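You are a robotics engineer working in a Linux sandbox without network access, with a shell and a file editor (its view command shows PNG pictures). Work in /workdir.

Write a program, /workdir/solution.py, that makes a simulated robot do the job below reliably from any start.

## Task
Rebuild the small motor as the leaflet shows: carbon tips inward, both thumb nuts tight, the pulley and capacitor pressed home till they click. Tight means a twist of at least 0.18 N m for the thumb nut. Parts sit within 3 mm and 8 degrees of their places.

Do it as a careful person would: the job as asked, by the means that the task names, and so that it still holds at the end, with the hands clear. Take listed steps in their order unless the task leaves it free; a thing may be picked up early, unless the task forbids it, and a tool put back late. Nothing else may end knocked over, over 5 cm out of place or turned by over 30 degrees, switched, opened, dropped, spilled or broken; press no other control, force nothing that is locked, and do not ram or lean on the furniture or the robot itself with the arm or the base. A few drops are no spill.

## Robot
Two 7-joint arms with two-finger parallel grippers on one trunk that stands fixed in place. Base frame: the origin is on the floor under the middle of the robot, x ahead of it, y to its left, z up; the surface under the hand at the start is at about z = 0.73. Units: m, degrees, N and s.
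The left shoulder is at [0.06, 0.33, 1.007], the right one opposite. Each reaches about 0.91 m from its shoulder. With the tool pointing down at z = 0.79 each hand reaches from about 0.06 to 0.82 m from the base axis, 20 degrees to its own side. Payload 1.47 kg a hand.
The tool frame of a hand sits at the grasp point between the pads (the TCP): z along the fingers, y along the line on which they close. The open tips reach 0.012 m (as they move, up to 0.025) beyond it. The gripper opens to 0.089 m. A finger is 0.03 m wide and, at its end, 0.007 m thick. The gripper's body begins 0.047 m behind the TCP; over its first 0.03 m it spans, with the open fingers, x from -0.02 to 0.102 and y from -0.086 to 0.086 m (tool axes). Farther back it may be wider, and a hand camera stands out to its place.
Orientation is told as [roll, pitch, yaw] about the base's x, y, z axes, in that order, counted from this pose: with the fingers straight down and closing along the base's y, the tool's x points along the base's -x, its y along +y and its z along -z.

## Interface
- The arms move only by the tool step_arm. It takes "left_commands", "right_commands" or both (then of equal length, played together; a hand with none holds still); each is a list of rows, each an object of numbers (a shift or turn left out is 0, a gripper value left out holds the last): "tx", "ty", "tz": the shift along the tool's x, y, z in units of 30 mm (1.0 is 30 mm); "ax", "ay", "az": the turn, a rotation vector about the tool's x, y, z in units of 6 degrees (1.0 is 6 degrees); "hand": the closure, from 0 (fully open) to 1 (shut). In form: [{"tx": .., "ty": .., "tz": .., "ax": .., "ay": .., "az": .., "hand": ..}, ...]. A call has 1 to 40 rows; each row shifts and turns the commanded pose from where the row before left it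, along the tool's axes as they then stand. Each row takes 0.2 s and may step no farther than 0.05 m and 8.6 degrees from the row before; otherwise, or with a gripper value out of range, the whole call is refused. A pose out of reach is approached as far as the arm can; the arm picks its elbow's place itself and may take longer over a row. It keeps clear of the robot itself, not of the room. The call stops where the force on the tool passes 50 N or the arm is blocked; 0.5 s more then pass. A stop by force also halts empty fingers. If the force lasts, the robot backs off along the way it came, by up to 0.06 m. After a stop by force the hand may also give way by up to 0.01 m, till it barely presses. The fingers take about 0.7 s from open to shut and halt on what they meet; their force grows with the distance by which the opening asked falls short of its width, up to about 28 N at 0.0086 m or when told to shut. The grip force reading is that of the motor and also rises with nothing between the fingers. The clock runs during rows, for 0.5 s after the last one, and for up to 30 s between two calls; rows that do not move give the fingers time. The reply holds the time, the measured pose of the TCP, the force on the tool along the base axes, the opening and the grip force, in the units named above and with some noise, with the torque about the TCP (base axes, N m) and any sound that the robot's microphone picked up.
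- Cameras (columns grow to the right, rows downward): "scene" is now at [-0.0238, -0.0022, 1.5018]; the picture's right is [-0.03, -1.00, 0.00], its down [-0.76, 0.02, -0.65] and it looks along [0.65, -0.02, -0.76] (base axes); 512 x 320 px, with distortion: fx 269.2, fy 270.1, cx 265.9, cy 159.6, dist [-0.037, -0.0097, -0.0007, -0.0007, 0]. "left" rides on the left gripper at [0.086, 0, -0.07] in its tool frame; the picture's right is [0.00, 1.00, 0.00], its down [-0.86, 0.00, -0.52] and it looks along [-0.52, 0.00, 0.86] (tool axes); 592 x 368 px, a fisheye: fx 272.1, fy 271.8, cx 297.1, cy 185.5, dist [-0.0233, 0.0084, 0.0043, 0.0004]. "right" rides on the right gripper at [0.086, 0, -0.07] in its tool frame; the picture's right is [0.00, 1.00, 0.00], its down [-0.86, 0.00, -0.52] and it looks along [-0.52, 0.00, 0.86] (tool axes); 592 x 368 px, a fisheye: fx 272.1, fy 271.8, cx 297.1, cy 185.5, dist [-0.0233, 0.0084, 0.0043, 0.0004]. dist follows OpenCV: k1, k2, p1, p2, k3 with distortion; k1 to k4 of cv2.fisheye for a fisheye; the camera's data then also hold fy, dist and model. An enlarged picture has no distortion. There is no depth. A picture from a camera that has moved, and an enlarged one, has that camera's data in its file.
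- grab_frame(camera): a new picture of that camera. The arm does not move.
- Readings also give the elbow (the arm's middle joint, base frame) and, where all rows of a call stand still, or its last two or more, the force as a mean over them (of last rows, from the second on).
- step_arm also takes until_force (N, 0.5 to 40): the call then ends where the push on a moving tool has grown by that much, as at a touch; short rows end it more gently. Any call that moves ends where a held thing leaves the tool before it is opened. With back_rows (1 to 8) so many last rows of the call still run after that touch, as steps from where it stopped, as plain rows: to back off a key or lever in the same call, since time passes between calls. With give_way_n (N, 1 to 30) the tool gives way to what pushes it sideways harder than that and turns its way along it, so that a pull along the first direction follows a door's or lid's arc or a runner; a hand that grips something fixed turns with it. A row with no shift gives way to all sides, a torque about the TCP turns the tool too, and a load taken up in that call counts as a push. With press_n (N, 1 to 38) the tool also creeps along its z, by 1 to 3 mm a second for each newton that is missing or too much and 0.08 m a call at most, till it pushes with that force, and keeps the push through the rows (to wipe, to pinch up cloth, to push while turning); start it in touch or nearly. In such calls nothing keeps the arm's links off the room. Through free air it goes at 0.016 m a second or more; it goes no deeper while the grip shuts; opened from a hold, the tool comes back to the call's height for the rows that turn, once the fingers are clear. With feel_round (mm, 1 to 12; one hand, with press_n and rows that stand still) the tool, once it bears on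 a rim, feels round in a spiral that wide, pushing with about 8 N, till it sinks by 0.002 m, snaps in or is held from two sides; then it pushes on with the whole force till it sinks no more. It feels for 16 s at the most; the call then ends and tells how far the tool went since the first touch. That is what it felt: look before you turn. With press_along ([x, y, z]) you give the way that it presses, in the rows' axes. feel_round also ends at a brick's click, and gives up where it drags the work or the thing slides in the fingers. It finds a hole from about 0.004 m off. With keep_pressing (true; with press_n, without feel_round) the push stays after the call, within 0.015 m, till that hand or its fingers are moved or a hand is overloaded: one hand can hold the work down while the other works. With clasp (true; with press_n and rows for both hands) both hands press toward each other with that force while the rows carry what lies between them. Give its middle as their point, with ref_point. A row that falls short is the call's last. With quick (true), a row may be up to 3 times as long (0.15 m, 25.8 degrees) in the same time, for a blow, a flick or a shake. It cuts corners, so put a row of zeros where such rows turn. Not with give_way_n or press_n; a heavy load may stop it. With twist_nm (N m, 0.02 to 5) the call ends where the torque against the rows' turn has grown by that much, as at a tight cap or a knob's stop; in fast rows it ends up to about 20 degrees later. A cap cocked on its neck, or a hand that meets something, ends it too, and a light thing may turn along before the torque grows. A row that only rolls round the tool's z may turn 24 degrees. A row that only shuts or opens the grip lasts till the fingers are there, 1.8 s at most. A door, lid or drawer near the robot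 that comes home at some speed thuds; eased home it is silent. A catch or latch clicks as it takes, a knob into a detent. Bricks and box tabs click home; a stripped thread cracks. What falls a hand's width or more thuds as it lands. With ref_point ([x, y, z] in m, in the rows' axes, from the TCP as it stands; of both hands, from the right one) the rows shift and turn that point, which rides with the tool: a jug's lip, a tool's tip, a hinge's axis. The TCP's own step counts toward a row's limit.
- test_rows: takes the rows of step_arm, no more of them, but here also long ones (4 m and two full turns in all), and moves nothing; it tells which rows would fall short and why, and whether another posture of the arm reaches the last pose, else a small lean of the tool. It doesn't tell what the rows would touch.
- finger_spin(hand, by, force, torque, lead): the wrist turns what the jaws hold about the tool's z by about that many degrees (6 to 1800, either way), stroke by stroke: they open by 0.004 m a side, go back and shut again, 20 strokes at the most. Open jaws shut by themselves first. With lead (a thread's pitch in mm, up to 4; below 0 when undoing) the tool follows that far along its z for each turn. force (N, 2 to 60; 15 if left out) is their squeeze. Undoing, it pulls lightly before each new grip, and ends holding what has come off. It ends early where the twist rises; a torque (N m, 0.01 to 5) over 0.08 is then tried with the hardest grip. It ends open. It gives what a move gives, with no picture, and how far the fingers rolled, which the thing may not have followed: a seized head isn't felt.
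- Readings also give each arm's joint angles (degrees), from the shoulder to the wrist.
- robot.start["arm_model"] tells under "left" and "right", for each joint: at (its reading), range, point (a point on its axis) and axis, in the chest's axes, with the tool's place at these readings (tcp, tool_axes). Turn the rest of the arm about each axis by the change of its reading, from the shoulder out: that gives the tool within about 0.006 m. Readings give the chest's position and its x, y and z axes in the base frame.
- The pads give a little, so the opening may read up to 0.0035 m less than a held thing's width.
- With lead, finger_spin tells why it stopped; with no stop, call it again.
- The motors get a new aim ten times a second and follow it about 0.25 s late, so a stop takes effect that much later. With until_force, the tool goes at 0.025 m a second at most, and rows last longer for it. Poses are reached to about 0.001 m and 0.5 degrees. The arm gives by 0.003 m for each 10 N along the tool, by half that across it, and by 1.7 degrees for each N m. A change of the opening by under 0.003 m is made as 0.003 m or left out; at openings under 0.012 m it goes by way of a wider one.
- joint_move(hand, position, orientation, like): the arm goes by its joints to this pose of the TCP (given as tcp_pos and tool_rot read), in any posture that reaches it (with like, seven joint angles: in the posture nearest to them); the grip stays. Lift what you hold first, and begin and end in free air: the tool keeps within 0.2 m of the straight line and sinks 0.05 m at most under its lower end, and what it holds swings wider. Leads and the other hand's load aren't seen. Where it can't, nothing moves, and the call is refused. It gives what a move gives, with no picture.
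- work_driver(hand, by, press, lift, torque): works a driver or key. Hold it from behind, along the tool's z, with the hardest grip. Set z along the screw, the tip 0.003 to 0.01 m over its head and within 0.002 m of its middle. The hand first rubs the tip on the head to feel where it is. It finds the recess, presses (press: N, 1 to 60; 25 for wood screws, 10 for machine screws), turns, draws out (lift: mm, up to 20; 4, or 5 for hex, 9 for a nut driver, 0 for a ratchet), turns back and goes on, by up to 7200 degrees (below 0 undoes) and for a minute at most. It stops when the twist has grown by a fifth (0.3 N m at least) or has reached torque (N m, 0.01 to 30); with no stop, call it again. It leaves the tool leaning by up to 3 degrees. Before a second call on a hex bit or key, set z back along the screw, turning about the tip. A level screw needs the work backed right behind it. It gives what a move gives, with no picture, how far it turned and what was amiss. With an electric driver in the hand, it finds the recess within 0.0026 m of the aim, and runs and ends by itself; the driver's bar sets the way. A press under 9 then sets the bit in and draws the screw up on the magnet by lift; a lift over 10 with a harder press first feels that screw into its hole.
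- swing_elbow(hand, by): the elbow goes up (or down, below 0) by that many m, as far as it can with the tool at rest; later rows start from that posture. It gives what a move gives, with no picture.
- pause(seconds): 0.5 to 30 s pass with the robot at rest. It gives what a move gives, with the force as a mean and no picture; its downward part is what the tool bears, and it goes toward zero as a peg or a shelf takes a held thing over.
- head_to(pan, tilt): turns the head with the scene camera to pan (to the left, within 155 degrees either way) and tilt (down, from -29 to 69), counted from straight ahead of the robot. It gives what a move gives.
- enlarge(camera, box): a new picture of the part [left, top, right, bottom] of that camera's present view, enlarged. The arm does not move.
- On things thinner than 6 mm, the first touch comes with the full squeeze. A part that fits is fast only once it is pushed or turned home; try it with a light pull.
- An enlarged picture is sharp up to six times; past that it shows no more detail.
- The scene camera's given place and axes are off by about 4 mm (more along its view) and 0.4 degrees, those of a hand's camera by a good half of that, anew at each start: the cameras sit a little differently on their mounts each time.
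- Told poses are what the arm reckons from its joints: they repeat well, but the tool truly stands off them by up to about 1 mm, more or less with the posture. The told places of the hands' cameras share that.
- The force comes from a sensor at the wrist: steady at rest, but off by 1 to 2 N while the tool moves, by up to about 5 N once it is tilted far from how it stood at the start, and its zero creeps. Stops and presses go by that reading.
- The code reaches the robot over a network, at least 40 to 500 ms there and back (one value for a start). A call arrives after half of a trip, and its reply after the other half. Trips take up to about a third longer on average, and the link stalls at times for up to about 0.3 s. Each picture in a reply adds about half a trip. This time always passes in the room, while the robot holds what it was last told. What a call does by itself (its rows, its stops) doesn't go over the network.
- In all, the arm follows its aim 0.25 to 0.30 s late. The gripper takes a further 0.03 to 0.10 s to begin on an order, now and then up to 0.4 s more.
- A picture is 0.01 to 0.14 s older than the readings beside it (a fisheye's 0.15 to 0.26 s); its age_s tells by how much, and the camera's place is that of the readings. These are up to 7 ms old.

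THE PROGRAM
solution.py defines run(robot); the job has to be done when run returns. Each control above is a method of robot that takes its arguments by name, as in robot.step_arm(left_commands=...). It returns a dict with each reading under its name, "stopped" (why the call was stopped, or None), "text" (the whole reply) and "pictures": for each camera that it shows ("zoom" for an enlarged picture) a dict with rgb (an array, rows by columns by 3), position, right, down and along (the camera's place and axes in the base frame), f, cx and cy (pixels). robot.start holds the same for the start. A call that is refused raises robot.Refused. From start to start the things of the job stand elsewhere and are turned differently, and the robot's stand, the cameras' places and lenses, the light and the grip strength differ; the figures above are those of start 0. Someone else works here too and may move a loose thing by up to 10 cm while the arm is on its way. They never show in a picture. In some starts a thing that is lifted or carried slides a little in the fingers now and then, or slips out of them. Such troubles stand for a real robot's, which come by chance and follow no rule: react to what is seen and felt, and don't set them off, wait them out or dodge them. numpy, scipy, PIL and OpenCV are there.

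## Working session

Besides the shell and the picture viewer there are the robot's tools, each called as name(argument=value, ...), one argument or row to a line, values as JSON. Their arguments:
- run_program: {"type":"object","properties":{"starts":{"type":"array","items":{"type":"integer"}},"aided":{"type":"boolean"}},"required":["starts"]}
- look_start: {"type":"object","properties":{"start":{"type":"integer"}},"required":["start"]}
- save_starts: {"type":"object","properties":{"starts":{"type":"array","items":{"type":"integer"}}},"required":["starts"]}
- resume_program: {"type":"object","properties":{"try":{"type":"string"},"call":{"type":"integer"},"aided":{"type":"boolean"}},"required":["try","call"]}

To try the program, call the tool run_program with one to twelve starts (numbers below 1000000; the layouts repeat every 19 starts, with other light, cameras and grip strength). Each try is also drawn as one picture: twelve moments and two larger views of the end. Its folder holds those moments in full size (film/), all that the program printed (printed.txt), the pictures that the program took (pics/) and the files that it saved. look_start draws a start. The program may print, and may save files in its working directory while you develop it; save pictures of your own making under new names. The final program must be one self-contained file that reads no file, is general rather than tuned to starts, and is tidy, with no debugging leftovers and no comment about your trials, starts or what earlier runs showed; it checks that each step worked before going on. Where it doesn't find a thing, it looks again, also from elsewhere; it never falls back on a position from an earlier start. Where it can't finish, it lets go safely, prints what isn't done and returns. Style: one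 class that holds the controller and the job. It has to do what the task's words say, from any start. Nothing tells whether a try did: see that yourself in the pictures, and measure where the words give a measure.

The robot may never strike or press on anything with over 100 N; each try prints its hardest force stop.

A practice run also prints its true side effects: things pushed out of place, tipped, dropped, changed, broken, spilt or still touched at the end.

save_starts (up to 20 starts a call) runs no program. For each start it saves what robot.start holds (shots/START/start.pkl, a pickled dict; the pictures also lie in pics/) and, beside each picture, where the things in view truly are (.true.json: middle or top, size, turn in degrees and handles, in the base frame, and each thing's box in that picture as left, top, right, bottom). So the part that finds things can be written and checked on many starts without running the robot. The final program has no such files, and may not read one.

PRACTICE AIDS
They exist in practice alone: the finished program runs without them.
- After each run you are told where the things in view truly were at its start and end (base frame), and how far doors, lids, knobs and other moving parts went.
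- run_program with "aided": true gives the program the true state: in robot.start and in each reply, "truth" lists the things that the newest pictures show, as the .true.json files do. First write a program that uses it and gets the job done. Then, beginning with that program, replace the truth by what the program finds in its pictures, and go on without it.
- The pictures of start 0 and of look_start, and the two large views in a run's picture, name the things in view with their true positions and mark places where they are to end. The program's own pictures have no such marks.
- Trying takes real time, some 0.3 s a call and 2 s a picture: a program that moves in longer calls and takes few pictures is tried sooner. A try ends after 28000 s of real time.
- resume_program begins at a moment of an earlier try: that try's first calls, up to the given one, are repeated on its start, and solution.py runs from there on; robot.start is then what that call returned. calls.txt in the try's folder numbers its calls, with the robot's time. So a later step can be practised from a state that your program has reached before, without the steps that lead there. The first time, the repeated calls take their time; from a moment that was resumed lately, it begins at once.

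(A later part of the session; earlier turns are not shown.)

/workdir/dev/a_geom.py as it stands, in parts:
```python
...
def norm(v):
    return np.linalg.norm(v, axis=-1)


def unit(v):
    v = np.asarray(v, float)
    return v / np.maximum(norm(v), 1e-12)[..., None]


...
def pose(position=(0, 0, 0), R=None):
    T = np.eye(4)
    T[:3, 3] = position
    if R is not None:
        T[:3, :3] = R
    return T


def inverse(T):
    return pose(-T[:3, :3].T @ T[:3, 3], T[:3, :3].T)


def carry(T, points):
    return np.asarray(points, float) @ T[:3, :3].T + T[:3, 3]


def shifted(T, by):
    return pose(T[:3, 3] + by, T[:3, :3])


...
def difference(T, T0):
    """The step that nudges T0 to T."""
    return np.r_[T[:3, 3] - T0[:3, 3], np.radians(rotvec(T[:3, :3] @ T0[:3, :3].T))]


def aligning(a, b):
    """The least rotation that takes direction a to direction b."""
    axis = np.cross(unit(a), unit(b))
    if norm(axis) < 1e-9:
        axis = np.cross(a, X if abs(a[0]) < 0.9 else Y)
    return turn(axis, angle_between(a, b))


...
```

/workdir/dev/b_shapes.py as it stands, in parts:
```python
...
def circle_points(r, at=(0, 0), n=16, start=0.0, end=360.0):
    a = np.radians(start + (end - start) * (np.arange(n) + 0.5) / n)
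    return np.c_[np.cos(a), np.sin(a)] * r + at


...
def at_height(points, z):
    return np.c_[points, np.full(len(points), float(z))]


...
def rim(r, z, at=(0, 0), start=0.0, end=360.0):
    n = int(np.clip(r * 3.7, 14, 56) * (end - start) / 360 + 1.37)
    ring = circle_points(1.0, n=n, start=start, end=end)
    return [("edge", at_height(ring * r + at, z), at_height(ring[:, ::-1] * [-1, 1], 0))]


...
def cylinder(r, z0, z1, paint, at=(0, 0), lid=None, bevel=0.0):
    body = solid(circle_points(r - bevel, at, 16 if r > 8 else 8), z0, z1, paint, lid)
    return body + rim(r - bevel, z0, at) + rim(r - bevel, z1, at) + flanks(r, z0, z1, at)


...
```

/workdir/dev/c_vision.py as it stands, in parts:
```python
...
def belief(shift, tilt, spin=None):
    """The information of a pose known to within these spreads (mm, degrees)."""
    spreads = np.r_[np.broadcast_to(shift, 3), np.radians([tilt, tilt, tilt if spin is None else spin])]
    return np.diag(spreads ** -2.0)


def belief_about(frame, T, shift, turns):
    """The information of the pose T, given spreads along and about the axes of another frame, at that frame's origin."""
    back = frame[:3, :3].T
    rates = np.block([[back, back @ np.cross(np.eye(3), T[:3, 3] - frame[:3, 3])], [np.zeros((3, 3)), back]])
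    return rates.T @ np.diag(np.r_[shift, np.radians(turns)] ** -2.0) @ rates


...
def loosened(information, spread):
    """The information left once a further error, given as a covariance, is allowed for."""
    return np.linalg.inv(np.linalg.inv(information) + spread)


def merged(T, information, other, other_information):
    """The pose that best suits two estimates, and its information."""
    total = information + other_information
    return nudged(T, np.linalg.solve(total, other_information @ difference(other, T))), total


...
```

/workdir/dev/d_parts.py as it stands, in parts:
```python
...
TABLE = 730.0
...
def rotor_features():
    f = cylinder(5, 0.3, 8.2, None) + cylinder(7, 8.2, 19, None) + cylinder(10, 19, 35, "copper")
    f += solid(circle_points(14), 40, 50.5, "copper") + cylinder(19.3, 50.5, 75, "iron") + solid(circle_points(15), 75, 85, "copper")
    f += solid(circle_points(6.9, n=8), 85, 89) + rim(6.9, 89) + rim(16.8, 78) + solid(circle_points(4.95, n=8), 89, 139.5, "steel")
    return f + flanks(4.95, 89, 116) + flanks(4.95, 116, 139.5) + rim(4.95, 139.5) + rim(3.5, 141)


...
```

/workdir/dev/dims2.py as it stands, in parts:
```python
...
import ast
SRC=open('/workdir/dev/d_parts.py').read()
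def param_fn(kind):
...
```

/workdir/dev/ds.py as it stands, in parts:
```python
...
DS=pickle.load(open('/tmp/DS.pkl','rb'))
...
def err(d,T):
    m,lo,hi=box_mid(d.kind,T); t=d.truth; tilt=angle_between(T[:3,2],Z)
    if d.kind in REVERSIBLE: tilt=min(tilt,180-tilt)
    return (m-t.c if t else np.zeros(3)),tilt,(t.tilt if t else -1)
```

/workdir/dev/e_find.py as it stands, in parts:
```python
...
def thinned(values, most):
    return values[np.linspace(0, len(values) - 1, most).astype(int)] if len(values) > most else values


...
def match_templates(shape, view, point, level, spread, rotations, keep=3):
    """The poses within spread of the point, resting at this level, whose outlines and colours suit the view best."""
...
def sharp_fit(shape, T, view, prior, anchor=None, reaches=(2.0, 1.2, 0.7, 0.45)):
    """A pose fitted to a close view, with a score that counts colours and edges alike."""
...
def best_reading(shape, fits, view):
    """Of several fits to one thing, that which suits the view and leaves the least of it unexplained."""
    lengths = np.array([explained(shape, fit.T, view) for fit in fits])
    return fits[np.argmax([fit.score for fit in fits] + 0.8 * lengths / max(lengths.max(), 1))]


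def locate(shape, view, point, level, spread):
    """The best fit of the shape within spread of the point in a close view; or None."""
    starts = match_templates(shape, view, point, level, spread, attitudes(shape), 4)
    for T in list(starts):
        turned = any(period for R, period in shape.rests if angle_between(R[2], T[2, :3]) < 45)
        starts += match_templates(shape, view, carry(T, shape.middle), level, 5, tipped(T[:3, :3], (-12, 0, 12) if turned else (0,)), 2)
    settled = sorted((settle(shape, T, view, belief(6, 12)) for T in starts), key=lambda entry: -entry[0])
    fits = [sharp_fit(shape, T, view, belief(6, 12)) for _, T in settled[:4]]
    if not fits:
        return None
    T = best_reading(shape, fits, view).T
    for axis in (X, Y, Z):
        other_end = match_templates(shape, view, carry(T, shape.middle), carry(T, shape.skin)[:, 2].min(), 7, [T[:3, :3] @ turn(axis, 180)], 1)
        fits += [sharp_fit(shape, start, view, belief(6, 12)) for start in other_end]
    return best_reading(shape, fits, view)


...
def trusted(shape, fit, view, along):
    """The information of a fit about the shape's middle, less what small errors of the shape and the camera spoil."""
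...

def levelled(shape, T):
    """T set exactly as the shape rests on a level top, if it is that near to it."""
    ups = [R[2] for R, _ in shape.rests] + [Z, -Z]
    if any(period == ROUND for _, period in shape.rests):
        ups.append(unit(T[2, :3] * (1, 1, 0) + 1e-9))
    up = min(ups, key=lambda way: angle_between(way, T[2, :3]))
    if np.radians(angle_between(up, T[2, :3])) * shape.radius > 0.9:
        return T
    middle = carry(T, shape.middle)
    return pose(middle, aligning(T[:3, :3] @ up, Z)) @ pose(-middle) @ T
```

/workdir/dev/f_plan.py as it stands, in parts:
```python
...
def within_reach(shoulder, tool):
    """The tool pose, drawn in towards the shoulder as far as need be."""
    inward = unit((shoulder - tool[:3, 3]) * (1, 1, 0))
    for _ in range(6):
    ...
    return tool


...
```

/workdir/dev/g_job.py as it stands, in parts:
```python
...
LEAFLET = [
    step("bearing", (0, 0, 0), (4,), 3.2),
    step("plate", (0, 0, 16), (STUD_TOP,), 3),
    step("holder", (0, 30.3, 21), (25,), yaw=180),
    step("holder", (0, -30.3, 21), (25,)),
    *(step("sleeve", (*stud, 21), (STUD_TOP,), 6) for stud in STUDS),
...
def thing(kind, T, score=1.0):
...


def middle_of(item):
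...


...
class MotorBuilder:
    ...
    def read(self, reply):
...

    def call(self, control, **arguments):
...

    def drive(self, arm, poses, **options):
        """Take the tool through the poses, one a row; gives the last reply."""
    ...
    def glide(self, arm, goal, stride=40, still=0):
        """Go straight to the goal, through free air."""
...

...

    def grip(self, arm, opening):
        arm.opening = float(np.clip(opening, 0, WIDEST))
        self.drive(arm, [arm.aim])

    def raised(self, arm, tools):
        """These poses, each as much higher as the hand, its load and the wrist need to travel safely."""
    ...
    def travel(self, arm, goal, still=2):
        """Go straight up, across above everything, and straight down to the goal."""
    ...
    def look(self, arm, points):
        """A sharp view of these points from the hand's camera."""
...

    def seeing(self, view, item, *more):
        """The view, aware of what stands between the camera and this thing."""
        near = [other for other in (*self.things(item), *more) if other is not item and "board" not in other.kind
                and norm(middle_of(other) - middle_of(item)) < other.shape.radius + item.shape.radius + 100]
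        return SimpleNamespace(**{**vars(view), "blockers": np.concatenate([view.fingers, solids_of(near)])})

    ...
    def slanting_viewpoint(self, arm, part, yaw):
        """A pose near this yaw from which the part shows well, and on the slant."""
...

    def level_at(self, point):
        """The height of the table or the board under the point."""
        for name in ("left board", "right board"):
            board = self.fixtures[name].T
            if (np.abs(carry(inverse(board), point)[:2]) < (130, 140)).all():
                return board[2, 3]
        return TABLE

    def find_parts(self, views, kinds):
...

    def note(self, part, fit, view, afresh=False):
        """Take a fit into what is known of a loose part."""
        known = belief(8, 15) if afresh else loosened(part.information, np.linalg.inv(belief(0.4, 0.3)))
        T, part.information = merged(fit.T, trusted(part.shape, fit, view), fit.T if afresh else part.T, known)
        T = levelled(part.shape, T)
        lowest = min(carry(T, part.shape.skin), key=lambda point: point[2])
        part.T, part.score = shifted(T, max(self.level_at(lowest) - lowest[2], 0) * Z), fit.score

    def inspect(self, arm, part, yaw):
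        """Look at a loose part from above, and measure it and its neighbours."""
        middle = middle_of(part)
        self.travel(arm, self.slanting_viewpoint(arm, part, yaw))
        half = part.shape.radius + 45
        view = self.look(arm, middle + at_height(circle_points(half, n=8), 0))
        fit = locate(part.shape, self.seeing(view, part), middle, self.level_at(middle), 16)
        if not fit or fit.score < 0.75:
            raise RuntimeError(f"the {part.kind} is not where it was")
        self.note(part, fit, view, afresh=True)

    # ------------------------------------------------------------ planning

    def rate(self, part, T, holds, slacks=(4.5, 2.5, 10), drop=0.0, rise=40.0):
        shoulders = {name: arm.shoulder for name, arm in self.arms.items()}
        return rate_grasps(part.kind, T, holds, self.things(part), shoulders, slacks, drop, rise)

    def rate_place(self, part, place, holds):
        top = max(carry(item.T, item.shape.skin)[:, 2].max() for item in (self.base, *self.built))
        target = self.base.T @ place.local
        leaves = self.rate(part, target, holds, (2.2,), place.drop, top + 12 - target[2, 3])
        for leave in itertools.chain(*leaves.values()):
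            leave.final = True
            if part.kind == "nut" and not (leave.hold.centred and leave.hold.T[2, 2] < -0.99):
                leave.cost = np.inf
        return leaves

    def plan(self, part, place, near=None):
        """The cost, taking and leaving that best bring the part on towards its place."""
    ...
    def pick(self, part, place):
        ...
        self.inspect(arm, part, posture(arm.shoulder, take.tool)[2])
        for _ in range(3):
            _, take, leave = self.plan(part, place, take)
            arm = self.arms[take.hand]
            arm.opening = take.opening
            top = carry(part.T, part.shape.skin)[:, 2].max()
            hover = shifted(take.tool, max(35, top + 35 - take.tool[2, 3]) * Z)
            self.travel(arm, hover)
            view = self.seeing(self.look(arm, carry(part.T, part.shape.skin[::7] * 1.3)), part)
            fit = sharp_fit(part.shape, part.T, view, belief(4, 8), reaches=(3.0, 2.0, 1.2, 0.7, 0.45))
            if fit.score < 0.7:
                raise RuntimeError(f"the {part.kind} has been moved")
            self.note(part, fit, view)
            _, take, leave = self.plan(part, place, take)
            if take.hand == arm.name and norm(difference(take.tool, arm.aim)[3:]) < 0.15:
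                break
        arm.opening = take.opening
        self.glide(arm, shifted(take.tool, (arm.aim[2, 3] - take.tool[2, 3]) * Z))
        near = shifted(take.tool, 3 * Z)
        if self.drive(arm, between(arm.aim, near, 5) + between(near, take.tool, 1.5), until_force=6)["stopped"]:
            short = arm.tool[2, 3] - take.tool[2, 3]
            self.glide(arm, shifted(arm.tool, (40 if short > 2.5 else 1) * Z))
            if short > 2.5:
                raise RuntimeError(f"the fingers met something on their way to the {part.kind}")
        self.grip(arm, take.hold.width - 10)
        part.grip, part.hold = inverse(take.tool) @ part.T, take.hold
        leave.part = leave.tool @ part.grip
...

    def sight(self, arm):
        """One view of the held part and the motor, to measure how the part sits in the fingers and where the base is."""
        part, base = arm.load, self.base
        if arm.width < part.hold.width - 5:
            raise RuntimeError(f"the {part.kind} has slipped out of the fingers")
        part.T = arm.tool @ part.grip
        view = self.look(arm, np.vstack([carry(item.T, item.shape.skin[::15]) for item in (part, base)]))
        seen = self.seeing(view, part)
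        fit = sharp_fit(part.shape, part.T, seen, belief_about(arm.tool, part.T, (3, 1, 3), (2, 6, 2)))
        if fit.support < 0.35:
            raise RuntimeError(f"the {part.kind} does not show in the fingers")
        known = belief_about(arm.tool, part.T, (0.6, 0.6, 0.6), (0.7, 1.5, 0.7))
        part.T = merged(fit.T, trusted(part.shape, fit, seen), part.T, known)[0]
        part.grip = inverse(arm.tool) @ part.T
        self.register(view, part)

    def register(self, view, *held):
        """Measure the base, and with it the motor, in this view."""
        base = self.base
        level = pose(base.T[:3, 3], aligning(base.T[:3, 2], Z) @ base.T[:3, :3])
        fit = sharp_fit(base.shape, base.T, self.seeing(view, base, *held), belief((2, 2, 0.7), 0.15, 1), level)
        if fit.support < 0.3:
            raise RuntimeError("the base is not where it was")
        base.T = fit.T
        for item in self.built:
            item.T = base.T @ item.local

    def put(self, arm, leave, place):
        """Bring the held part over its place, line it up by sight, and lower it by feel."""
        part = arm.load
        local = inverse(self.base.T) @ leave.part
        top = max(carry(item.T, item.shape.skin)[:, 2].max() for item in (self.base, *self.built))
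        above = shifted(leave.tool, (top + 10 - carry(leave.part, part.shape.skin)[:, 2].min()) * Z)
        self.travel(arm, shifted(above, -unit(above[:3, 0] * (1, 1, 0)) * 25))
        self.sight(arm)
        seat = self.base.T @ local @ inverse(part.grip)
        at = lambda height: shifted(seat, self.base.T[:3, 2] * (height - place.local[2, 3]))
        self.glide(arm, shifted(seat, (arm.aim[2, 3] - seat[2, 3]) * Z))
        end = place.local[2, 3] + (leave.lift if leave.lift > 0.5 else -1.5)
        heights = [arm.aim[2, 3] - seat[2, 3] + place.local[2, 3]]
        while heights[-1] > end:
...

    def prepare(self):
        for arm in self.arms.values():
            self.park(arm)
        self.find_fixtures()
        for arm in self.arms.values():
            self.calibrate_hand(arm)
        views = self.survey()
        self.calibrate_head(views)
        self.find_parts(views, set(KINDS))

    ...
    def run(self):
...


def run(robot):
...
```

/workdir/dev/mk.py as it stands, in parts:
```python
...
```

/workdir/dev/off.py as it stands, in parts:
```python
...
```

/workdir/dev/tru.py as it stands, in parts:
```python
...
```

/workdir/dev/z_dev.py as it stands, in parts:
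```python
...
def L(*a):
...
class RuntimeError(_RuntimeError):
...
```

```bash
cd /workdir/dev && export OMP_NUM_THREADS=1 && python - <<'E'
s=open('d_parts.py').read()
s=s.replace('cylinder(19.3, 50.5, 75, "iron")','cylinder(19.5, 50.5, 75, "iron")').replace('rim(16.8, 78)','rim(17.25, 78)').replace('rim(3.5, 141)','rim(3.45, 141)')
open('d_parts.py','w').write(s)
s=open('e_find.py').read()
s=s.replace('''def levelled(shape, T):
    """T set exactly as the shape rests on a level top, if it is that near to it."""''','''def follow_up(shape, T, view, spread):
    """The best fit of the shape in a close view, given its pose to within spread and a few degrees; or None."""
    starts = match_templates(shape, view, carry(T, shape.middle), carry(T, shape.skin)[:, 2].min(), spread, [T[:3, :3]], 1)
    fits = [sharp_fit(shape, start, view, belief(6, 2.5), reaches=(2.5, 2.0, 1.2, 0.7, 0.45)) for start in (*starts, T)]
    return max(fits, key=lambda fit: fit.score)


def levelled(shape, T, most=0.9):
    """T set exactly as the shape rests on a level top, if that moves its rim by so many mm at most."""''').replace('* shape.radius > 0.9:','* shape.radius > most:')
s=s.replace('''    T = best_reading(shape, fits, view).T
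    for axis''','''    T = best_reading(shape, fits, view).T
    fits.append(sharp_fit(shape, levelled(shape, T, np.inf), view, belief(6, 3)))
    for axis''')
open('e_find.py','w').write(s)
s=open('g_job.py').read()
a=s.index('    def note(self'); b=s.index('    # ------------------------------------------------------------ planning')
s=s[:a]+'''    def note(self, part, fit, view, afresh=False):
        """Take a fit into what is known of a loose part: afresh, that is only that it lies on or just above the ground."""
        shape, centre = part.shape, pose(part.shape.middle)
        if afresh:
            before, known = shifted(fit.T, (1.5 - self.headroom(shape, fit.T)) * Z), belief((50, 50, 3), 30)
        else:
            before, known = part.T, loosened(part.information, np.linalg.inv(belief(0.5, 0.4)))
        T, part.information = merged(fit.T @ centre, trusted(shape, fit, view, 0.03 if afresh else 0.012), before @ centre, known)
        T = T @ inverse(centre)
        level = levelled(shape, T)
        gap, sight = self.headroom(shape, level), unit(carry(T, shape.middle) - view.T[:3, 3])
        if gap < 0 or (gap < 1.5 and level is not T):
            level = shifted(level, sight * gap / max(-sight[2], 0.5))
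        part.T, part.score = level, fit.score

    def headroom(self, shape, T):
        """By how much the shape is clear of the table and the boards."""
        points = carry(T, shape.skin)
        return np.min(points[:, 2] - self.level_at(points))

    def inspect(self, arm, part, yaw):
        """Look at a loose part on the slant, to see how it lies."""
        middle = middle_of(part)
        self.travel(arm, self.slanting_viewpoint(arm, part, yaw))
        half = part.shape.radius + 45
        view = self.look(arm, middle + at_height(circle_points(half, n=8), 0))
        fit = locate(part.shape, self.seeing(view, part), middle, self.level_at(middle), 16)
        if not fit or fit.score < 0.75:
            raise RuntimeError(f"the {part.kind} is not where it was")
        self.note(part, fit, view, afresh=True)

'''+s[b:]
s=s.replace('''    def level_at(self, point):
        """The height of the table or the board under the point."""
        for name in ("left board", "right board"):
            board = self.fixtures[name].T
            if (np.abs(carry(inverse(board), point)[:2]) < (130, 140)).all():
                return board[2, 3]
        return TABLE
''','''    def level_at(self, points):
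        """The height of the table or the board under the points."""
        boards = [self.fixtures[name].T for name in ("left board", "right board")]
        over = [(np.abs(carry(inverse(T), points)[..., :2]) < (129, 139)).all(-1) for T in boards]
        return np.select(over, [T[2, 3] for T in boards], TABLE)[()]
''')
open('g_job.py','w').write(s)
E
cat > /tmp/t2.py <<'E'
exec(open('/workdir/dev/ds.py').read())
h=int(sys.argv[1]); R=[]
for j,d in enumerate(DS):
    if j%2!=h or len(d.n)<2: continue
    (v1,b1),(v2,b2)=view(d.run,d.n[0]),view(d.run,d.n[1]); p=b1.loose[d.i]; m=middle_of(p); t0=time.process_time()
    f=locate(p.shape,b1.seeing(v1,p),m,b1.level_at(m),16)
    if not f: continue
    b1.note(p,f,v1,True); T1=p.T; v2=b1.seeing(v2,p)
    f2=follow_up(p.shape,p.T,v2,12); b1.note(p,f2,v2); t=time.process_time()-t0
    place=[q for q in LEAFLET if q.kind==p.kind][-1]; c=b1.plan(p,place)
    e1,a1,_=err(d,T1); e,a,tt=err(d,p.T); R.append((j,p.T))
    print(j,d.run[9:],d.kind,'%.2f %.2f s%.2f'%(f.score,f2.score,f2.support),e1.round(0),e.round(1),'%.0f %.0f t%d'%(a1,a,tt),'gap%.1f'%b1.headroom(p.shape,p.T),'plan%.1f'%c[0],'%.0fs'%t,flush=True)
pickle.dump(R,open('/tmp/R%d.pkl'%h,'wb'))
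E
python /tmp/t2.py 0 > /tmp/o0 2>&1 & python /tmp/t2.py 1 > /tmp/o1 2>&1; wait; cat /tmp/o0 /tmp/o1 | sort -k3,3 -k1,1n | sed 's/  */ /g'
```

```text
11 19 bearing 1.11 1.21 s0.95 [-3. 0. 0.] [-1.9 0.6 0.4] 0 0 t0 gap0.0 plan1.2 1s
12 19 bearing 1.10 1.14 s0.95 [-0. 1. 1.] [-0.8 0.6 0.1] 5 5 t6 gap0.6 plan0.7 1s
21 20 bearing 1.12 1.22 s0.95 [-1. 1. 0.] [-0.5 0.9 0.2] 0 0 t0 gap0.0 plan2.2 1s
28 20 bearing 1.15 1.18 s0.96 [-1. -2. 1.] [-0.7 -1.2 0.8] 0 0 t0 gap0.0 plan0.9 1s
45 21 bearing 1.08 1.20 s0.95 [1. 2. 1.] [ 1.4 -0.7 0.6] 0 0 t0 gap0.0 plan0.5 1s
47 21 bearing 1.02 1.18 s0.95 [-1. 1. 1.] [ 1. -0.1 0.7] 0 0 t0 gap0.0 plan1.1 1s
57 22 bearing 1.01 1.24 s0.98 [ 1. -1. 2.] [-0.5 -0.7 0.7] 21 22 t22 gap0.0 plan1.3 1s
72 22 bearing 1.09 0.07 s0.00 [-0. -1. 2.] [11.7 -4.5 0.5] 0 0 t0 gap0.0 plan1.1 1s
79 26 bearing 1.04 1.15 s0.94 [-0. 2. 2.] [0.1 1.3 0.6] 0 0 t0 gap0.0 plan0.6 1s
80 26 bearing 1.07 1.17 s0.94 [-1. 2. 2.] [-0.2 0.9 0.6] 0 0 t0 gap0.0 plan0.8 1s
107 28 bearing 1.02 1.22 s0.95 [-0. -1. 2.] [-0.7 -1.5 0.6] 0 0 t0 gap0.0 plan1.0 1s
112 30 bearing 1.06 1.13 s0.91 [2. 2. 1.] [ 1. 0.7 -0.2] 29 28 t28 gap-0.3 plan2.4 1s
123 30 bearing 1.14 1.22 s0.99 [-0. -2. -1.] [-0.7 -1.2 0.5] 0 0 t0 gap3.4 plan0.2 1s
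132 37 bearing 1.07 1.24 s0.98 [1. 2. 2.] [0.7 0.7 0.2] 0 0 t0 gap0.0 plan1.4 1s
140 37 bearing 1.11 1.21 s0.97 [-0. 2. 2.] [0.2 0.8 0.2] 0 0 t0 gap0.0 plan1.6 1s
16 19 bracket 1.15 1.13 s0.85 [-1. -0. 1.] [-1.7 0.1 0.3] 21 21 t21 gap0.4 plan4.8 2s
34 20 bracket 1.19 1.16 s0.88 [-1. 2. -5.] [-1. -0.7 -1.4] 2 2 t2 gap6.2 plan0.4 2s
53 21 bracket 1.17 1.09 s0.76 [ 2. -3. -4.] [0.5 1.3 1.2] 1 0 t0 gap8.4 plan0.5 2s
71 22 bracket 1.25 1.17 s0.91 [-0. -1. 1.] [-0.1 -0.9 0.4] 7 7 t7 gap0.4 plan1.0 2s
88 26 bracket 1.17 1.22 s0.95 [ 1. -3. -4.] [ 0.1 0.3 -0.5] 1 0 t0 gap6.7 plan1.4 2s
108 28 bracket 1.16 1.13 s0.81 [ 0. 3. -5.] [-0.1 -1.3 0.6] 0 0 t0 gap7.9 plan0.7 2s
127 30 bracket 1.08 1.10 s0.83 [-3. 2. -7.] [-0.6 -1.2 -0.7] 2 3 t3 gap7.9 plan1.4 2s
148 37 bracket 1.19 1.12 s0.87 [ 0. -3. 1.] [-0.8 -1.3 0.3] 16 16 t16 gap0.1 plan6.0 2s
5 19 capacitor 1.24 1.20 s0.94 [0. 0. 0.] [0. 0. 0.] 90 90 t-1 gap0.0 plan4.1 2s
24 20 capacitor 1.18 1.15 s0.85 [0. 0. 0.] [0. 0. 0.] 90 90 t-1 gap0.0 plan3.4 2s
49 21 capacitor 1.17 1.25 s0.90 [0. 0. 0.] [0. 0. 0.] 90 90 t-1 gap0.0 plan2.5 1s
63 22 capacitor 1.16 1.26 s0.98 [0. 0. 0.] [0. 0. 0.] 72 73 t-1 gap0.0 plan2.5 2s
83 26 capacitor 1.19 1.22 s1.00 [0. 0. 0.] [0. 0. 0.] 90 90 t-1 gap0.0 plan20.0 2s
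96 28 capacitor 1.16 1.30 s0.98 [0. 0. 0.] [0. 0. 0.] 90 90 t-1 gap0.0 plan2.9 1s
119 30 capacitor 1.21 1.22 s1.00 [0. 0. 0.] [0. 0. 0.] 90 90 t-1 gap0.0 plan3.2 2s
143 37 capacitor 1.23 1.22 s0.98 [0. 0. 0.] [0. 0. 0.] 90 90 t-1 gap0.0 plan20.0 1s
17 19 fan 1.23 1.05 s0.92 [-2. -1. -2.] [-1.5 0.2 -0.8] 0 0 t0 gap3.3 plan0.4 2s
37 20 fan 1.20 1.09 s0.92 [-1. 0. -2.] [-1.1 -0.3 -0.7] 0 0 t0 gap2.7 plan1.0 2s
54 21 fan 1.13 1.05 s0.92 [-1. 3. -2.] [-0.2 0.2 0.3] 0 0 t0 gap3.8 plan0.8 1s
73 22 fan 1.23 1.09 s0.94 [ 1. -3. -2.] [ 0.2 -1.4 0.9] 0 0 t0 gap4.6 plan0.8 2s
92 26 fan 1.25 1.12 s0.97 [-0. -1. -2.] [-0.2 -0. -0.7] 0 0 t0 gap2.8 plan1.8 2s
110 28 fan 1.24 1.12 s0.93 [ 1. -3. -2.] [ 0.1 -1.1 1. ] 0 0 t0 gap4.6 plan0.8 2s
129 30 fan 1.25 1.06 s0.95 [-1. -3. -2.] [-1. -1.3 0.3] 0 0 t0 gap4.4 plan0.4 2s
149 37 fan 1.24 1.17 s0.96 [ 1. -3. -2.] [ 0.1 -1.7 -0.2] 0 0 t0 gap3.8 plan2.7 1s
0 19 holder 1.22 1.07 s0.97 [-0. 1. -0.] [ 0.7 1.4 -0.1] 0 0 t0 gap0.0 plan1.7 2s
3 19 holder 1.23 1.23 s1.00 [ 0. 1. -0.] [ 0.8 1.2 -0.1] 0 0 t0 gap0.0 plan0.7 3s
19 20 holder 1.18 0.03 s0.03 [-0. 2. 2.] [ 8.6 -7.5 0.1] 0 0 t0 gap0.0 plan1.6 2s
31 20 holder 1.22 1.21 s0.98 [-2. -1. 2.] [-0.5 -0.8 0.1] 0 0 t0 gap0.0 plan0.3 2s
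43 21 holder 1.21 1.23 s0.99 [-2. -1. 2.] [-0. -0.6 0.5] 0 0 t0 gap0.0 plan0.5 2s
56 22 holder 1.10 1.17 s0.98 [-2. -1. -0.] [-0.2 -0.7 -0.1] 90 90 t90 gap0.0 plan20.0 1s
59 22 holder 1.03 1.16 s0.98 [-0. -0. 1.] [-0.5 -0. 0.6] 0 0 t0 gap0.0 plan2.0 2s
77 26 holder 1.05 1.11 s0.89 [-1. -0. 0.] [-0.2 0.4 0.5] 0 0 t0 gap0.0 plan1.4 2s
84 26 holder 1.19 1.24 s1.00 [-1. -2. 1.] [-0.1 -0.7 -0. ] 22 23 t23 gap0.0 plan1.2 2s
95 28 holder 1.23 1.22 s0.97 [-1. 3. 2.] [-0.1 1.3 0. ] 0 0 t0 gap0.0 plan3.8 2s
99 28 holder 1.20 1.21 s0.99 [-0. -1. 2.] [ 0.2 -1.3 0. ] 0 0 t0 gap0.0 plan0.3 2s
114 30 holder 1.05 1.10 s0.91 [1. 1. 0.] [1. 1.2 0.3] 0 0 t0 gap0.0 plan0.2 3s
124 30 holder 1.21 1.23 s1.00 [ 0. -0. 0.] [-0.4 -0.7 0.4] 0 0 t0 gap0.0 plan1.3 2s
135 37 holder 1.16 1.21 s1.00 [-0. 1. 0.] [-0.7 0.8 0.3] 0 0 t0 gap0.0 plan0.8 2s
141 37 holder 1.25 1.21 s0.99 [-2. -0. 2.] [-0.5 0.9 0.1] 0 0 t0 gap0.0 plan1.5 2s
8 19 nut 0.93 1.06 s0.76 [-1. 1. -1.] [-1. 0.4 1. ] 0 0 t0 gap1.5 plan0.0 1s
10 19 nut 1.12 1.11 s0.83 [0. 0. 0.] [0. 0. 0.] 0 0 t-1 gap0.0 plan0.0 1s
27 20 nut 1.19 1.11 s0.80 [-0. -1. 2.] [-0.5 -1.1 0.2] 0 0 t0 gap0.0 plan0.0 1s
30 20 nut 1.02 1.07 s0.74 [-1. -2. 0.] [-0.4 -1.3 0.2] 0 0 t0 gap0.0 plan0.0 1s
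39 21 nut 1.16 1.11 s0.78 [0. 0. 0.] [0. 0. 0.] 0 0 t-1 gap0.0 plan0.0 1s
42 21 nut 1.16 1.18 s0.91 [ 2. -1. 2.] [ 0.4 -2.1 0.1] 0 0 t0 gap0.0 plan0.0 1s
66 22 nut 1.16 1.08 s0.78 [ 1. -0. 1.] [ 0.1 -1.4 -0.1] 0 0 t0 gap0.0 plan0.0 2s
67 22 nut 1.18 1.12 s0.82 [0. 0. 0.] [0. 0. 0.] 0 0 t-1 gap0.0 plan0.1 1s
76 26 nut 1.07 1.11 s0.85 [1. 2. 2.] [-0. 1.1 0. ] 0 0 t0 gap0.0 plan0.2 1s
85 26 nut 1.17 1.13 s0.82 [0. 0. 0.] [0. 0. 0.] 0 0 t-1 gap0.0 plan20.0 1s
100 28 nut 1.19 1.13 s0.85 [0. 0. 0.] [0. 0. 0.] 0 0 t-1 gap0.0 plan0.0 1s
102 28 nut 1.00 1.09 s0.80 [-0. -3. 2.] [-0.1 -1.5 -0. ] 0 0 t0 gap0.0 plan0.0 1s
117 30 nut 1.20 1.07 s0.84 [1. 2. 1.] [ 0.5 0.7 -0.5] 0 0 t0 gap0.0 plan0.6 2s
128 30 nut 1.01 1.13 s0.80 [0. 0. 0.] [0. 0. 0.] 0 0 t-1 gap0.0 plan0.6 1s
134 37 nut 1.17 1.11 s0.78 [1. 2. 1.] [-0.5 0.7 -0.4] 0 0 t0 gap0.0 plan2.7 2s
145 37 nut 1.14 1.06 s0.75 [0. 0. 0.] [0. 0. 0.] 0 0 t-1 gap0.0 plan20.0 1s
2 19 plate 1.21 1.02 s0.93 [-0. -4. -6.] [ 0.5 0.7 -0.6] 0 0 t0 gap7.3 plan1.2 3s
20 20 plate 1.18 0.96 s0.90 [-1. -4. -5.] [-0.7 0.7 0.3] 0 0 t0 gap8.1 plan1.7 2s
44 21 plate 1.17 1.05 s0.86 [ 1. -3. -5.] [ 0. -0.3 -1.2] 0 0 t0 gap6.2 plan1.4 4s
58 22 plate 1.08 1.08 s0.85 [-0. -4. -5.] [-0.4 0.1 0.1] 0 0 t0 gap7.4 plan1.2 2s
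78 26 plate 1.10 0.99 s0.85 [-0. 4. -5.] [-0.1 0.6 -0. ] 0 0 t0 gap7.3 plan1.2 3s
94 28 plate 1.18 1.04 s0.91 [-1. -4. -6.] [-0.7 0.5 -0.9] 0 0 t0 gap6.9 plan1.2 3s
116 30 plate 1.11 0.70 s0.54 [ 2. 4. -5.] [0.5 0.7 1.5] 0 2 t0 gap7.6 plan1.4 3s
136 37 plate 1.20 1.02 s0.88 [ 1. -3. -5.] [-0.1 0.6 -0.2] 0 0 t0 gap7.6 plan1.1 2s
7 19 pulley 1.04 1.09 s0.97 [0. 0. 0.] [0. 0. 0.] 87 87 t-1 gap0.0 plan2.0 1s
33 20 pulley 1.20 1.15 s0.92 [0. 0. 0.] [0. 0. 0.] 0 0 t-1 gap0.0 plan0.4 2s
38 21 pulley 1.07 1.12 s0.92 [0. 0. 0.] [0. 0. 0.] 0 0 t-1 gap0.0 plan1.4 1s
64 22 pulley 1.05 1.14 s0.87 [0. 0. 0.] [0. 0. 0.] 85 85 t-1 gap0.0 plan3.2 2s
89 26 pulley 1.02 1.10 s0.99 [0. 0. 0.] [0. 0. 0.] 84 86 t-1 gap0.0 plan2.0 1s
104 28 pulley 1.34 1.26 s0.99 [0. 0. 0.] [0. 0. 0.] 0 0 t-1 gap0.0 plan0.4 1s
121 30 pulley 1.06 1.25 s0.97 [0. 0. 0.] [0. 0. 0.] 0 0 t-1 gap0.0 plan1.0 1s
131 37 pulley 1.09 1.08 s0.82 [0. 0. 0.] [0. 0. 0.] 5 5 t-1 gap0.0 plan1.0 2s
18 19 rotor 0.84 0.95 s0.81 [ 0. 2. -0.] [-0.3 -0. 1.8] 0 0 t0 gap2.2 plan0.2 2s
36 20 rotor 0.91 1.02 s0.84 [-1. -2. 1.] [-0.7 -1. -0.4] 2 0 t0 gap0.0 plan0.2 3s
55 21 rotor 0.89 0.92 s0.73 [-0. 1. 1.] [ 0.2 1.1 -0.4] 2 0 t0 gap0.0 plan0.3 2s
74 22 rotor 0.96 0.98 s0.78 [-0. -1. -0.] [-0.2 -1.6 -0.4] 0 0 t0 gap0.0 plan0.5 2s
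111 28 rotor 0.90 0.81 s0.60 [-0. -3. 0.] [-0.5 -1.7 -0.3] 3 1 t0 gap0.0 plan0.5 2s
130 30 rotor 1.02 0.95 s0.83 [ 0. -2. -0.] [-0.6 -1.2 -0.4] 0 0 t0 gap0.0 plan0.2 3s
142 37 rotor 1.05 1.06 s0.88 [ 0. 1. -1.] [-0.1 1. -0.6] 0 0 t0 gap0.0 plan0.7 2s
1 19 sleeve 1.18 1.02 s0.95 [ 1. 1. -0.] [ 0.8 0.6 -0.4] 0 0 t0 gap0.0 plan0.9 1s
4 19 sleeve 1.14 1.18 s0.95 [-2. 0. 3.] [0.8 0.1 0.8] 90 90 t90 gap0.0 plan5.4 1s
9 19 sleeve 1.16 1.19 s0.87 [-1. 1. -0.] [-1.4 0.3 -0.4] 0 0 t0 gap0.0 plan0.5 1s
15 19 sleeve 1.17 1.20 s0.90 [-0. 1. -0.] [-1.3 0.2 -0.4] 0 0 t0 gap0.0 plan0.7 1s
22 20 sleeve 1.17 0.96 s0.81 [-2. 1. 2.] [-0.4 0.6 -0. ] 0 0 t0 gap0.0 plan1.6 1s
25 20 sleeve 1.27 1.18 s0.92 [-2. -0. -0.] [-1. -1.1 -0. ] 0 0 t0 gap0.0 plan1.1 1s
29 20 sleeve 1.26 1.24 s0.92 [-0. 0. 2.] [-0.8 -1.2 0.4] 0 0 t0 gap0.0 plan0.5 1s
35 20 sleeve 1.24 1.24 s0.97 [-1. -1. 0.] [-0.9 -0.9 0.4] 0 0 t0 gap0.0 plan1.1 1s
40 21 sleeve 1.15 1.21 s0.98 [ 0. -0. 0.] [ 0.8 -1.6 0.1] 0 0 t0 gap0.0 plan0.9 1s
41 21 sleeve 1.22 1.26 s0.96 [ 1. -0. 0.] [ 0.3 -2.1 0.3] 0 0 t0 gap0.0 plan0.5 1s
46 21 sleeve 1.23 1.26 s0.98 [1. 0. 0.] [ 1. -1.4 0.1] 0 0 t0 gap0.0 plan0.5 2s
52 21 sleeve 1.13 1.14 s0.87 [-1. 1. 0.] [0.1 1.1 0.3] 0 0 t0 gap0.0 plan1.0 1s
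60 22 sleeve 1.08 0.98 s0.81 [-1. -0. -0.] [-0.3 -0.2 -0. ] 0 0 t0 gap0.0 plan1.7 1s
65 22 sleeve 1.12 1.16 s0.94 [ 0. -1. 0.] [ 0.7 -1.1 0.2] 0 0 t0 gap0.0 plan1.0 1s
70 22 sleeve 1.24 1.20 s0.98 [ 1. -2. 0.] [ 0.1 -1.2 0.1] 0 0 t0 gap0.0 plan0.8 1s
75 26 sleeve 1.15 1.17 s0.95 [-0. 0. -0.] [ 0.4 0.9 -0. ] 0 0 t0 gap0.0 plan1.4 1s
81 26 sleeve 1.19 1.14 s0.93 [-0. 1. -0.] [-0.7 0.5 -0. ] 0 0 t0 gap0.0 plan1.6 1s
90 26 sleeve 1.18 1.20 s0.91 [-0. 1. 0.] [-0.3 0.5 0.2] 0 0 t0 gap0.0 plan1.0 1s
91 26 sleeve 1.28 1.17 s0.95 [-1. 1. 0.] [-0.4 0.3 0.2] 0 0 t0 gap0.0 plan1.0 1s
98 28 sleeve 1.13 1.15 s0.90 [2. 0. 4.] [ 0.5 -1.8 0.7] 90 90 t90 gap0.0 plan5.1 1s
101 28 sleeve 1.17 1.13 s0.92 [-0. -1. -0.] [-0.1 -1.4 -0.3] 0 0 t0 gap0.0 plan1.0 1s
103 28 sleeve 1.24 1.22 s0.97 [ 0. -1. 2.] [-0.3 -1.5 0.1] 0 0 t0 gap0.0 plan1.1 1s
109 28 sleeve 1.27 1.19 s0.96 [-0. -2. -0.] [ 0. -1.7 -0.3] 0 0 t0 gap0.0 plan1.4 1s
113 30 sleeve 1.28 1.22 s0.98 [ 1. -0. 0.] [1.2 0.5 0. ] 0 0 t0 gap0.0 plan0.5 1s
115 30 sleeve 1.18 1.11 s0.87 [-1. -0. 2.] [ 0.6 0.2 -0. ] 0 0 t0 gap0.0 plan1.0 1s
120 30 sleeve 1.25 1.24 s0.98 [ 1. -1. -0.] [-0.2 -0.5 -0. ] 0 0 t0 gap0.0 plan0.6 1s
126 30 sleeve 1.26 1.26 s0.97 [-1. -1. -0.] [-1.2 -0.9 -0.3] 0 0 t0 gap0.0 plan0.5 1s
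133 37 sleeve 1.27 1.19 s0.93 [-0. 0. -0.] [-0. 0.6 -0.3] 0 0 t0 gap-0.0 plan1.0 1s
137 37 sleeve 1.16 1.04 s0.91 [-3. 1. 3.] [-0.1 -0. 0.8] 86 90 t90 gap0.0 plan6.3 1s
138 37 sleeve 1.26 1.18 s0.92 [-1. 1. -0.] [-0.4 0.4 -0.2] 0 0 t0 gap0.0 plan1.7 1s
139 37 sleeve 1.22 1.06 s0.86 [-2. 0. 2.] [-0.7 0.2 -0. ] 0 0 t0 gap0.0 plan1.6 1s
6 19 stator 1.16 1.16 s0.95 [-0. 1. -0.] [ 0.8 0.8 -0.4] 0 0 t0 gap0.0 plan0.1 2s
23 20 stator 1.11 1.20 s0.95 [-1. 0. -0.] [-0.6 1. -0.2] 0 0 t0 gap0.0 plan1.2 2s
48 21 stator 1.05 1.09 s0.87 [-1. 2. 2.] [1. 0.3 0.7] 12 12 t12 gap0.2 plan0.7 2s
61 22 stator 0.99 1.13 s0.84 [-3. -0. 3.] [-1. -0. 1.1] 14 13 t12 gap0.0 plan3.8 2s
82 26 stator 1.02 1.17 s0.98 [-0. 1. 0.] [-0.1 0.5 0.2] 0 0 t0 gap0.0 plan1.1 2s
97 28 stator 1.15 1.20 s0.95 [-2. 1. -0.] [-1.2 1.3 -0.3] 0 0 t0 gap0.0 plan1.2 2s
118 30 stator 1.13 1.04 s0.91 [ 1. -0. 0.] [1.1 0.2 0.1] 0 0 t0 gap0.0 plan0.2 3s
144 37 stator 1.16 1.22 s0.92 [ 1. -0. 1.] [-0.1 0.6 -0.1] 16 16 t16 gap0.0 plan1.9 2s
13 19 washer 1.12 1.11 s0.88 [-1. -3. -6.] [-1.4 0.6 -0.6] 0 0 t0 gap7.8 plan4.1 0s
14 19 washer 1.19 1.19 s0.92 [-1. 5. -6.] [-1. 0.3 0.3] 0 0 t0 gap8.7 plan1.8 0s
32 20 washer 1.18 1.21 s0.97 [-1. -6. -6.] [-0.5 -1.4 0.4] 0 0 t0 gap8.1 plan2.0 0s
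50 21 washer 1.12 1.17 s0.88 [-3. 6. -6.] [0.8 0.7 0.4] 0 0 t0 gap8.1 plan1.5 0s
51 21 washer 1.15 1.20 s0.92 [-2. 5. -6.] [0.4 0.7 0.2] 0 0 t0 gap8.0 plan1.5 0s
68 22 washer 1.09 1.13 s0.91 [-1. 4. -6.] [-0.4 -1.2 -0.1] 0 0 t0 gap7.8 plan1.7 0s
69 22 washer 1.10 1.09 s0.88 [ 1. -6. -6.] [ 0.3 -1.4 0.6] 0 0 t0 gap8.5 plan1.6 0s
86 26 washer 1.16 1.21 s0.92 [ 0. -4. -5.] [-0.3 -0.5 -0.3] 0 0 t0 gap7.5 plan2.0 0s
87 26 washer 1.14 1.18 s0.91 [ 0. -3. -5.] [-0.4 0.3 -0.4] 0 0 t0 gap7.4 plan2.0 0s
105 28 washer 1.17 1.21 s0.96 [-1. 3. -6.] [-0.5 0.4 -3.1] 0 0 t0 gap4.8 plan1.8 0s
106 28 washer 1.15 1.18 s0.88 [-0. -6. -5.] [-0.5 -0.9 0.4] 0 0 t0 gap8.2 plan1.8 0s
125 30 washer 0.81 0.29 s0.10 [-2. 3. -6.] [ 5.4 -6.4 -2.8] 0 0 t3 gap5.5 plan20.0 0s
146 37 washer 1.07 1.17 s0.88 [ 1. -5. -6.] [-0.1 -1.2 -0.4] 0 0 t0 gap7.8 plan2.5 0s
147 37 washer 1.08 1.18 s0.89 [ 0. -6. -6.] [-0.3 -1.7 -0.3] 0 0 t0 gap7.9 plan3.8 0s
```

```bash
cd /workdir/dev && export OMP_NUM_THREADS=1 && python - <<'E'
s=open('g_job.py').read()
s=s.replace('(1.5 - self.headroom(shape, fit.T)) * Z), belief((50, 50, 3), 30)','(3 - self.headroom(shape, fit.T)) * Z), belief((50, 50, 4), 30)')
s=s.replace('''    def grip(self, arm, opening):''','''    def settle_at(self, arm, goal, tolerance=0.4):
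        """Go to the goal, and correct for where the tool truly comes to rest."""
        for _ in range(3):
            self.glide(arm, goal, 15, still=1)
            if norm(difference(arm.tool, goal)[:3] * (1, 1, 0.5)) < tolerance:
                break

    def grip(self, arm, opening):''')
s=s.replace('''            view = self.seeing(self.look(arm, carry(part.T, part.shape.skin[::7] * 1.3)), part)
            fit = sharp_fit(part.shape, part.T, view, belief(4, 8), reaches=(3.0, 2.0, 1.2, 0.7, 0.45))
''','''            view = self.seeing(self.close_up(arm, part, 12), part)
            fit = follow_up(part.shape, part.T, view, 12)
''')
s=s.replace('''    def seeing(self, view''','''    def close_up(self, arm, item, margin):
        points = carry(item.T, thinned(item.shape.skin, 80))
        return self.look(arm, points + margin * unit(points - middle_of(item)))

    def seeing(self, view''')
s=s.replace('''        self.glide(arm, shifted(take.tool, (arm.aim[2, 3] - take.tool[2, 3]) * Z))
        near =''','''        self.settle_at(arm, shifted(take.tool, (arm.aim[2, 3] - take.tool[2, 3]) * Z), 1.0)
        near =''')
a=s.index('    def sight(self'); b=s.index('    def prepare(self')
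s=s[:a]+'''    def sight(self, arm):
        """Measure how the held part sits in the fingers."""
        part = arm.load
        if arm.width < part.hold.width - 5:
            raise RuntimeError(f"the {part.kind} has slipped out of the fingers")
        part.T = arm.tool @ part.grip
        view = self.seeing(self.close_up(arm, part, 8), part)
        fit = sharp_fit(part.shape, part.T, view, belief_about(arm.tool, part.T, (3, 1, 3), (2, 6, 2)), reaches=(3.0, 2.0, 1.2, 0.7, 0.45))
        if fit.support < 0.35:
            raise RuntimeError(f"the {part.kind} does not show in the fingers")
        centre = pose(part.shape.middle)
        known = belief_about(arm.tool, part.T @ centre, (0.7, 0.4, 0.7), (0.7, 2.0, 0.7))
        part.T = merged(fit.T @ centre, trusted(part.shape, fit, view, 0.012), part.T @ centre, known)[0] @ inverse(centre)
        part.grip = inverse(arm.tool) @ part.T

    def register(self, arm):
        """Measure the base, and with it the motor; gives the view."""
        base = self.base
        view = self.close_up(arm, base, 5)
        level = pose(base.T[:3, 3], aligning(base.T[:3, 2], Z) @ base.T[:3, :3])
        seen = self.seeing(view, base, *([arm.load] if arm.load else []))
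        fit = sharp_fit(base.shape, base.T, seen, belief((2, 2, 0.7), 0.15, 1), level, reaches=(3.0, 2.0, 1.2, 0.7, 0.5))
        if fit.support < 0.3:
            raise RuntimeError("the base is not where it was")
        base.T = fit.T
        for item in self.built:
            item.T = base.T @ item.local
        return view

    def motor_top(self):
        return max(carry(item.T, item.shape.skin)[:, 2].max() for item in (self.base, *self.built))

    def lower(self, arm, seat, place, end):
        """Lower the held part by feel, till it is end mm above its seat; gives how far above the seat it stays."""
        heights = [arm.aim[2, 3] - seat[2, 3]]
        while heights[-1] > end:
            slow = any(-4 < heights[-1] - gate < 8 for gate in (*(gate - place.local[2, 3] for gate in place.gates), end))
            heights.append(max(heights[-1] - (1.5 if slow else 5), end))
        self.drive(arm, [shifted(seat, height * self.base.T[:3, 2]) for height in heights[1:]], until_force=6)
        return arm.tool[2, 3] - seat[2, 3]

    def put(self, arm, leave, place):
        """Bring the held part over its place, line it up by sight, and lower it by feel."""
        part = arm.load
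        local = inverse(self.base.T) @ leave.part
        above = shifted(leave.tool, (self.motor_top() + 10 - carry(leave.part, part.shape.skin)[:, 2].min()) * Z)
        self.travel(arm, shifted(above, -unit(above[:3, 0] * (1, 1, 0)) * 25))
        self.sight(arm)
        self.register(arm)
        seat = self.base.T @ local @ inverse(part.grip)
        self.glide(arm, shifted(seat, (arm.aim[2, 3] - seat[2, 3]) * Z))
        gate = place.gates[0] - place.local[2, 3]
        self.settle_at(arm, shifted(seat, (gate + 7) * self.base.T[:3, 2]))
        self.close_up(arm, thing(part.kind, arm.tool @ part.grip), 20)
        short = self.lower(arm, seat, place, leave.lift if leave.lift > 0.5 else -2)
        L("    SHORT", short, "gate", gate, "lift", leave.lift)
        if part.kind == "nut":
            self.screw_down(arm)
        elif part.kind in ("capacitor", "pulley"):
            self.press_home(arm)
        elif short > leave.lift + 3:
            raise RuntimeError(f"the {part.kind} does not go home")
        self.grip(arm, leave.opening)
        arm.load, part.local, part.T = None, local, self.base.T @ local
        self.built.append(part)
        self.glide(arm, within_reach(arm.shoulder, self.raised(arm, arm.aim[None])[0]), 25, still=2)
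        view = self.register(arm)
        fit = sharp_fit(part.shape, part.T, self.seeing(view, part), belief((1.5, 1.5, 4), 3))

    def screw_down(self, arm):
        for _ in range(4):
            reply = self.call("finger_spin", hand=arm.name, by=1800, force=15, torque=0.3, lead=1.0)
            arm.aim = arm.tool

    def press_home(self, arm):
        self.drive(arm, [arm.aim] * 10, press_n=30, press_along=list(-arm.aim[2, :3]))
        arm.aim = arm.tool

'''+s[b:]
s=s.replace('''        top = max(carry(item.T, item.shape.skin)[:, 2].max() for item in (self.base, *self.built))
        target = self.base.T @ place.local
        leaves = self.rate(part, target, holds, (2.2,), place.drop, top + 12 - target[2, 3])''','''        target = self.base.T @ place.local
        leaves = self.rate(part, target, holds, (2.2,), place.drop, self.motor_top() + 12 - target[2, 3])''')
open('g_job.py','w').write(s)
E
cd /workdir && python dev/mk.py dev 19 runs/011_start0/state00.pkl
```

```text
1736 lines
```

resume_program(
  try="011_start0",
  call=31,
  aided=true,
)

```text
start 0: the program ran to its end; ended at 167 s after 32 calls; force stops 0; side effects: mo brush plate is still touched; picture: runs/015_start0/film.png
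truly, at the start (base frame, m): ball bearing middle [0.518, 0.108, 0.734], turned -177.0 degrees; ball bearing middle [0.519, -0.193, 0.745], turned -19.0 degrees; brush plate middle [0.54, 0.32, 0.751], turned -90.0 degrees; brush holder middle [0.453, 0.243, 0.747], turned -115.0 degrees; brush holder middle [0.617, 0.294, 0.747], turned -164.0 degrees; spacer sleeve middle [0.653, 0.414, 0.736], turned 0.0 degrees; spacer sleeve middle [0.469, 0.279, 0.754], turned 172.0 degrees; spacer sleeve middle [0.475, -0.157, 0.754], turned -131.0 degrees; spacer sleeve middle [0.561, -0.147, 0.754], turned -105.0 degrees; small stator middle [0.721, 0.29, 0.762], turned -169.0 degrees; wound rotor middle [0.739, -0.289, 0.8], turned -25.0 degrees; cooling fan middle [0.664, -0.344, 0.748], turned -91.0 degrees; bearing bracket middle [0.563, -0.304, 0.753], turned 91.0 degrees; washer middle [0.529, -0.241, 0.748], turned -91.0 degrees; washer middle [0.528, -0.291, 0.748], turned -91.0 degrees; thumb nut middle [0.469, -0.231, 0.747], turned 105.0 degrees
truly, at the end (base frame, m): ball bearing middle [0.605, 0.0, 0.748], turned 110.0 degrees; ball bearing middle [0.519, -0.193, 0.745], turned -19.0 degrees; brush plate middle [0.607, 0.0, 0.871], turned 89.0 degrees; brush holder middle [0.453, 0.243, 0.747], turned -115.0 degrees; brush holder middle [0.617, 0.294, 0.747], turned -164.0 degrees; spacer sleeve middle [0.653, 0.414, 0.736], turned 0.0 degrees; spacer sleeve middle [0.469, 0.279, 0.754], turned 172.0 degrees; spacer sleeve middle [0.475, -0.157, 0.754], turned -131.0 degrees; spacer sleeve middle [0.561, -0.147, 0.754], turned -105.0 degrees; small stator middle [0.721, 0.29, 0.762], turned -169.0 degrees; wound rotor middle [0.739, -0.289, 0.8],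 turned -25.0 degrees; cooling fan middle [0.664, -0.344, 0.748], turned -91.0 degrees; bearing bracket middle [0.563, -0.304, 0.753], turned 91.0 degrees; washer middle [0.529, -0.241, 0.748], turned -91.0 degrees; washer middle [0.528, -0.291, 0.748], turned -91.0 degrees; thumb nut middle [0.469, -0.231, 0.747], turned 105.0 degrees
[63] the plate does not go home
Traceback (most recent call last):
  File "solution.py", line 1729, in run
    else: b.run()
          ~~~~~^^
  File "solution.py", line 1636, in run
    self.fit(place)
    ~~~~~~~~^^^^^^^
  File "solution.py", line 1715, in fit
    return _fit(self, place)
  File "solution.py", line 1631, in fit
    self.put(arm, leave, place)
    ~~~~~~~~^^^^^^^^^^^^^^^^^^^
  File "solution.py", line 1600, in put
    raise RuntimeError(f"the {part.kind} does not go home")
<run_path>.RuntimeError: the plate does not go home

built 1 t 166.8 calls 63 cpu 11
```

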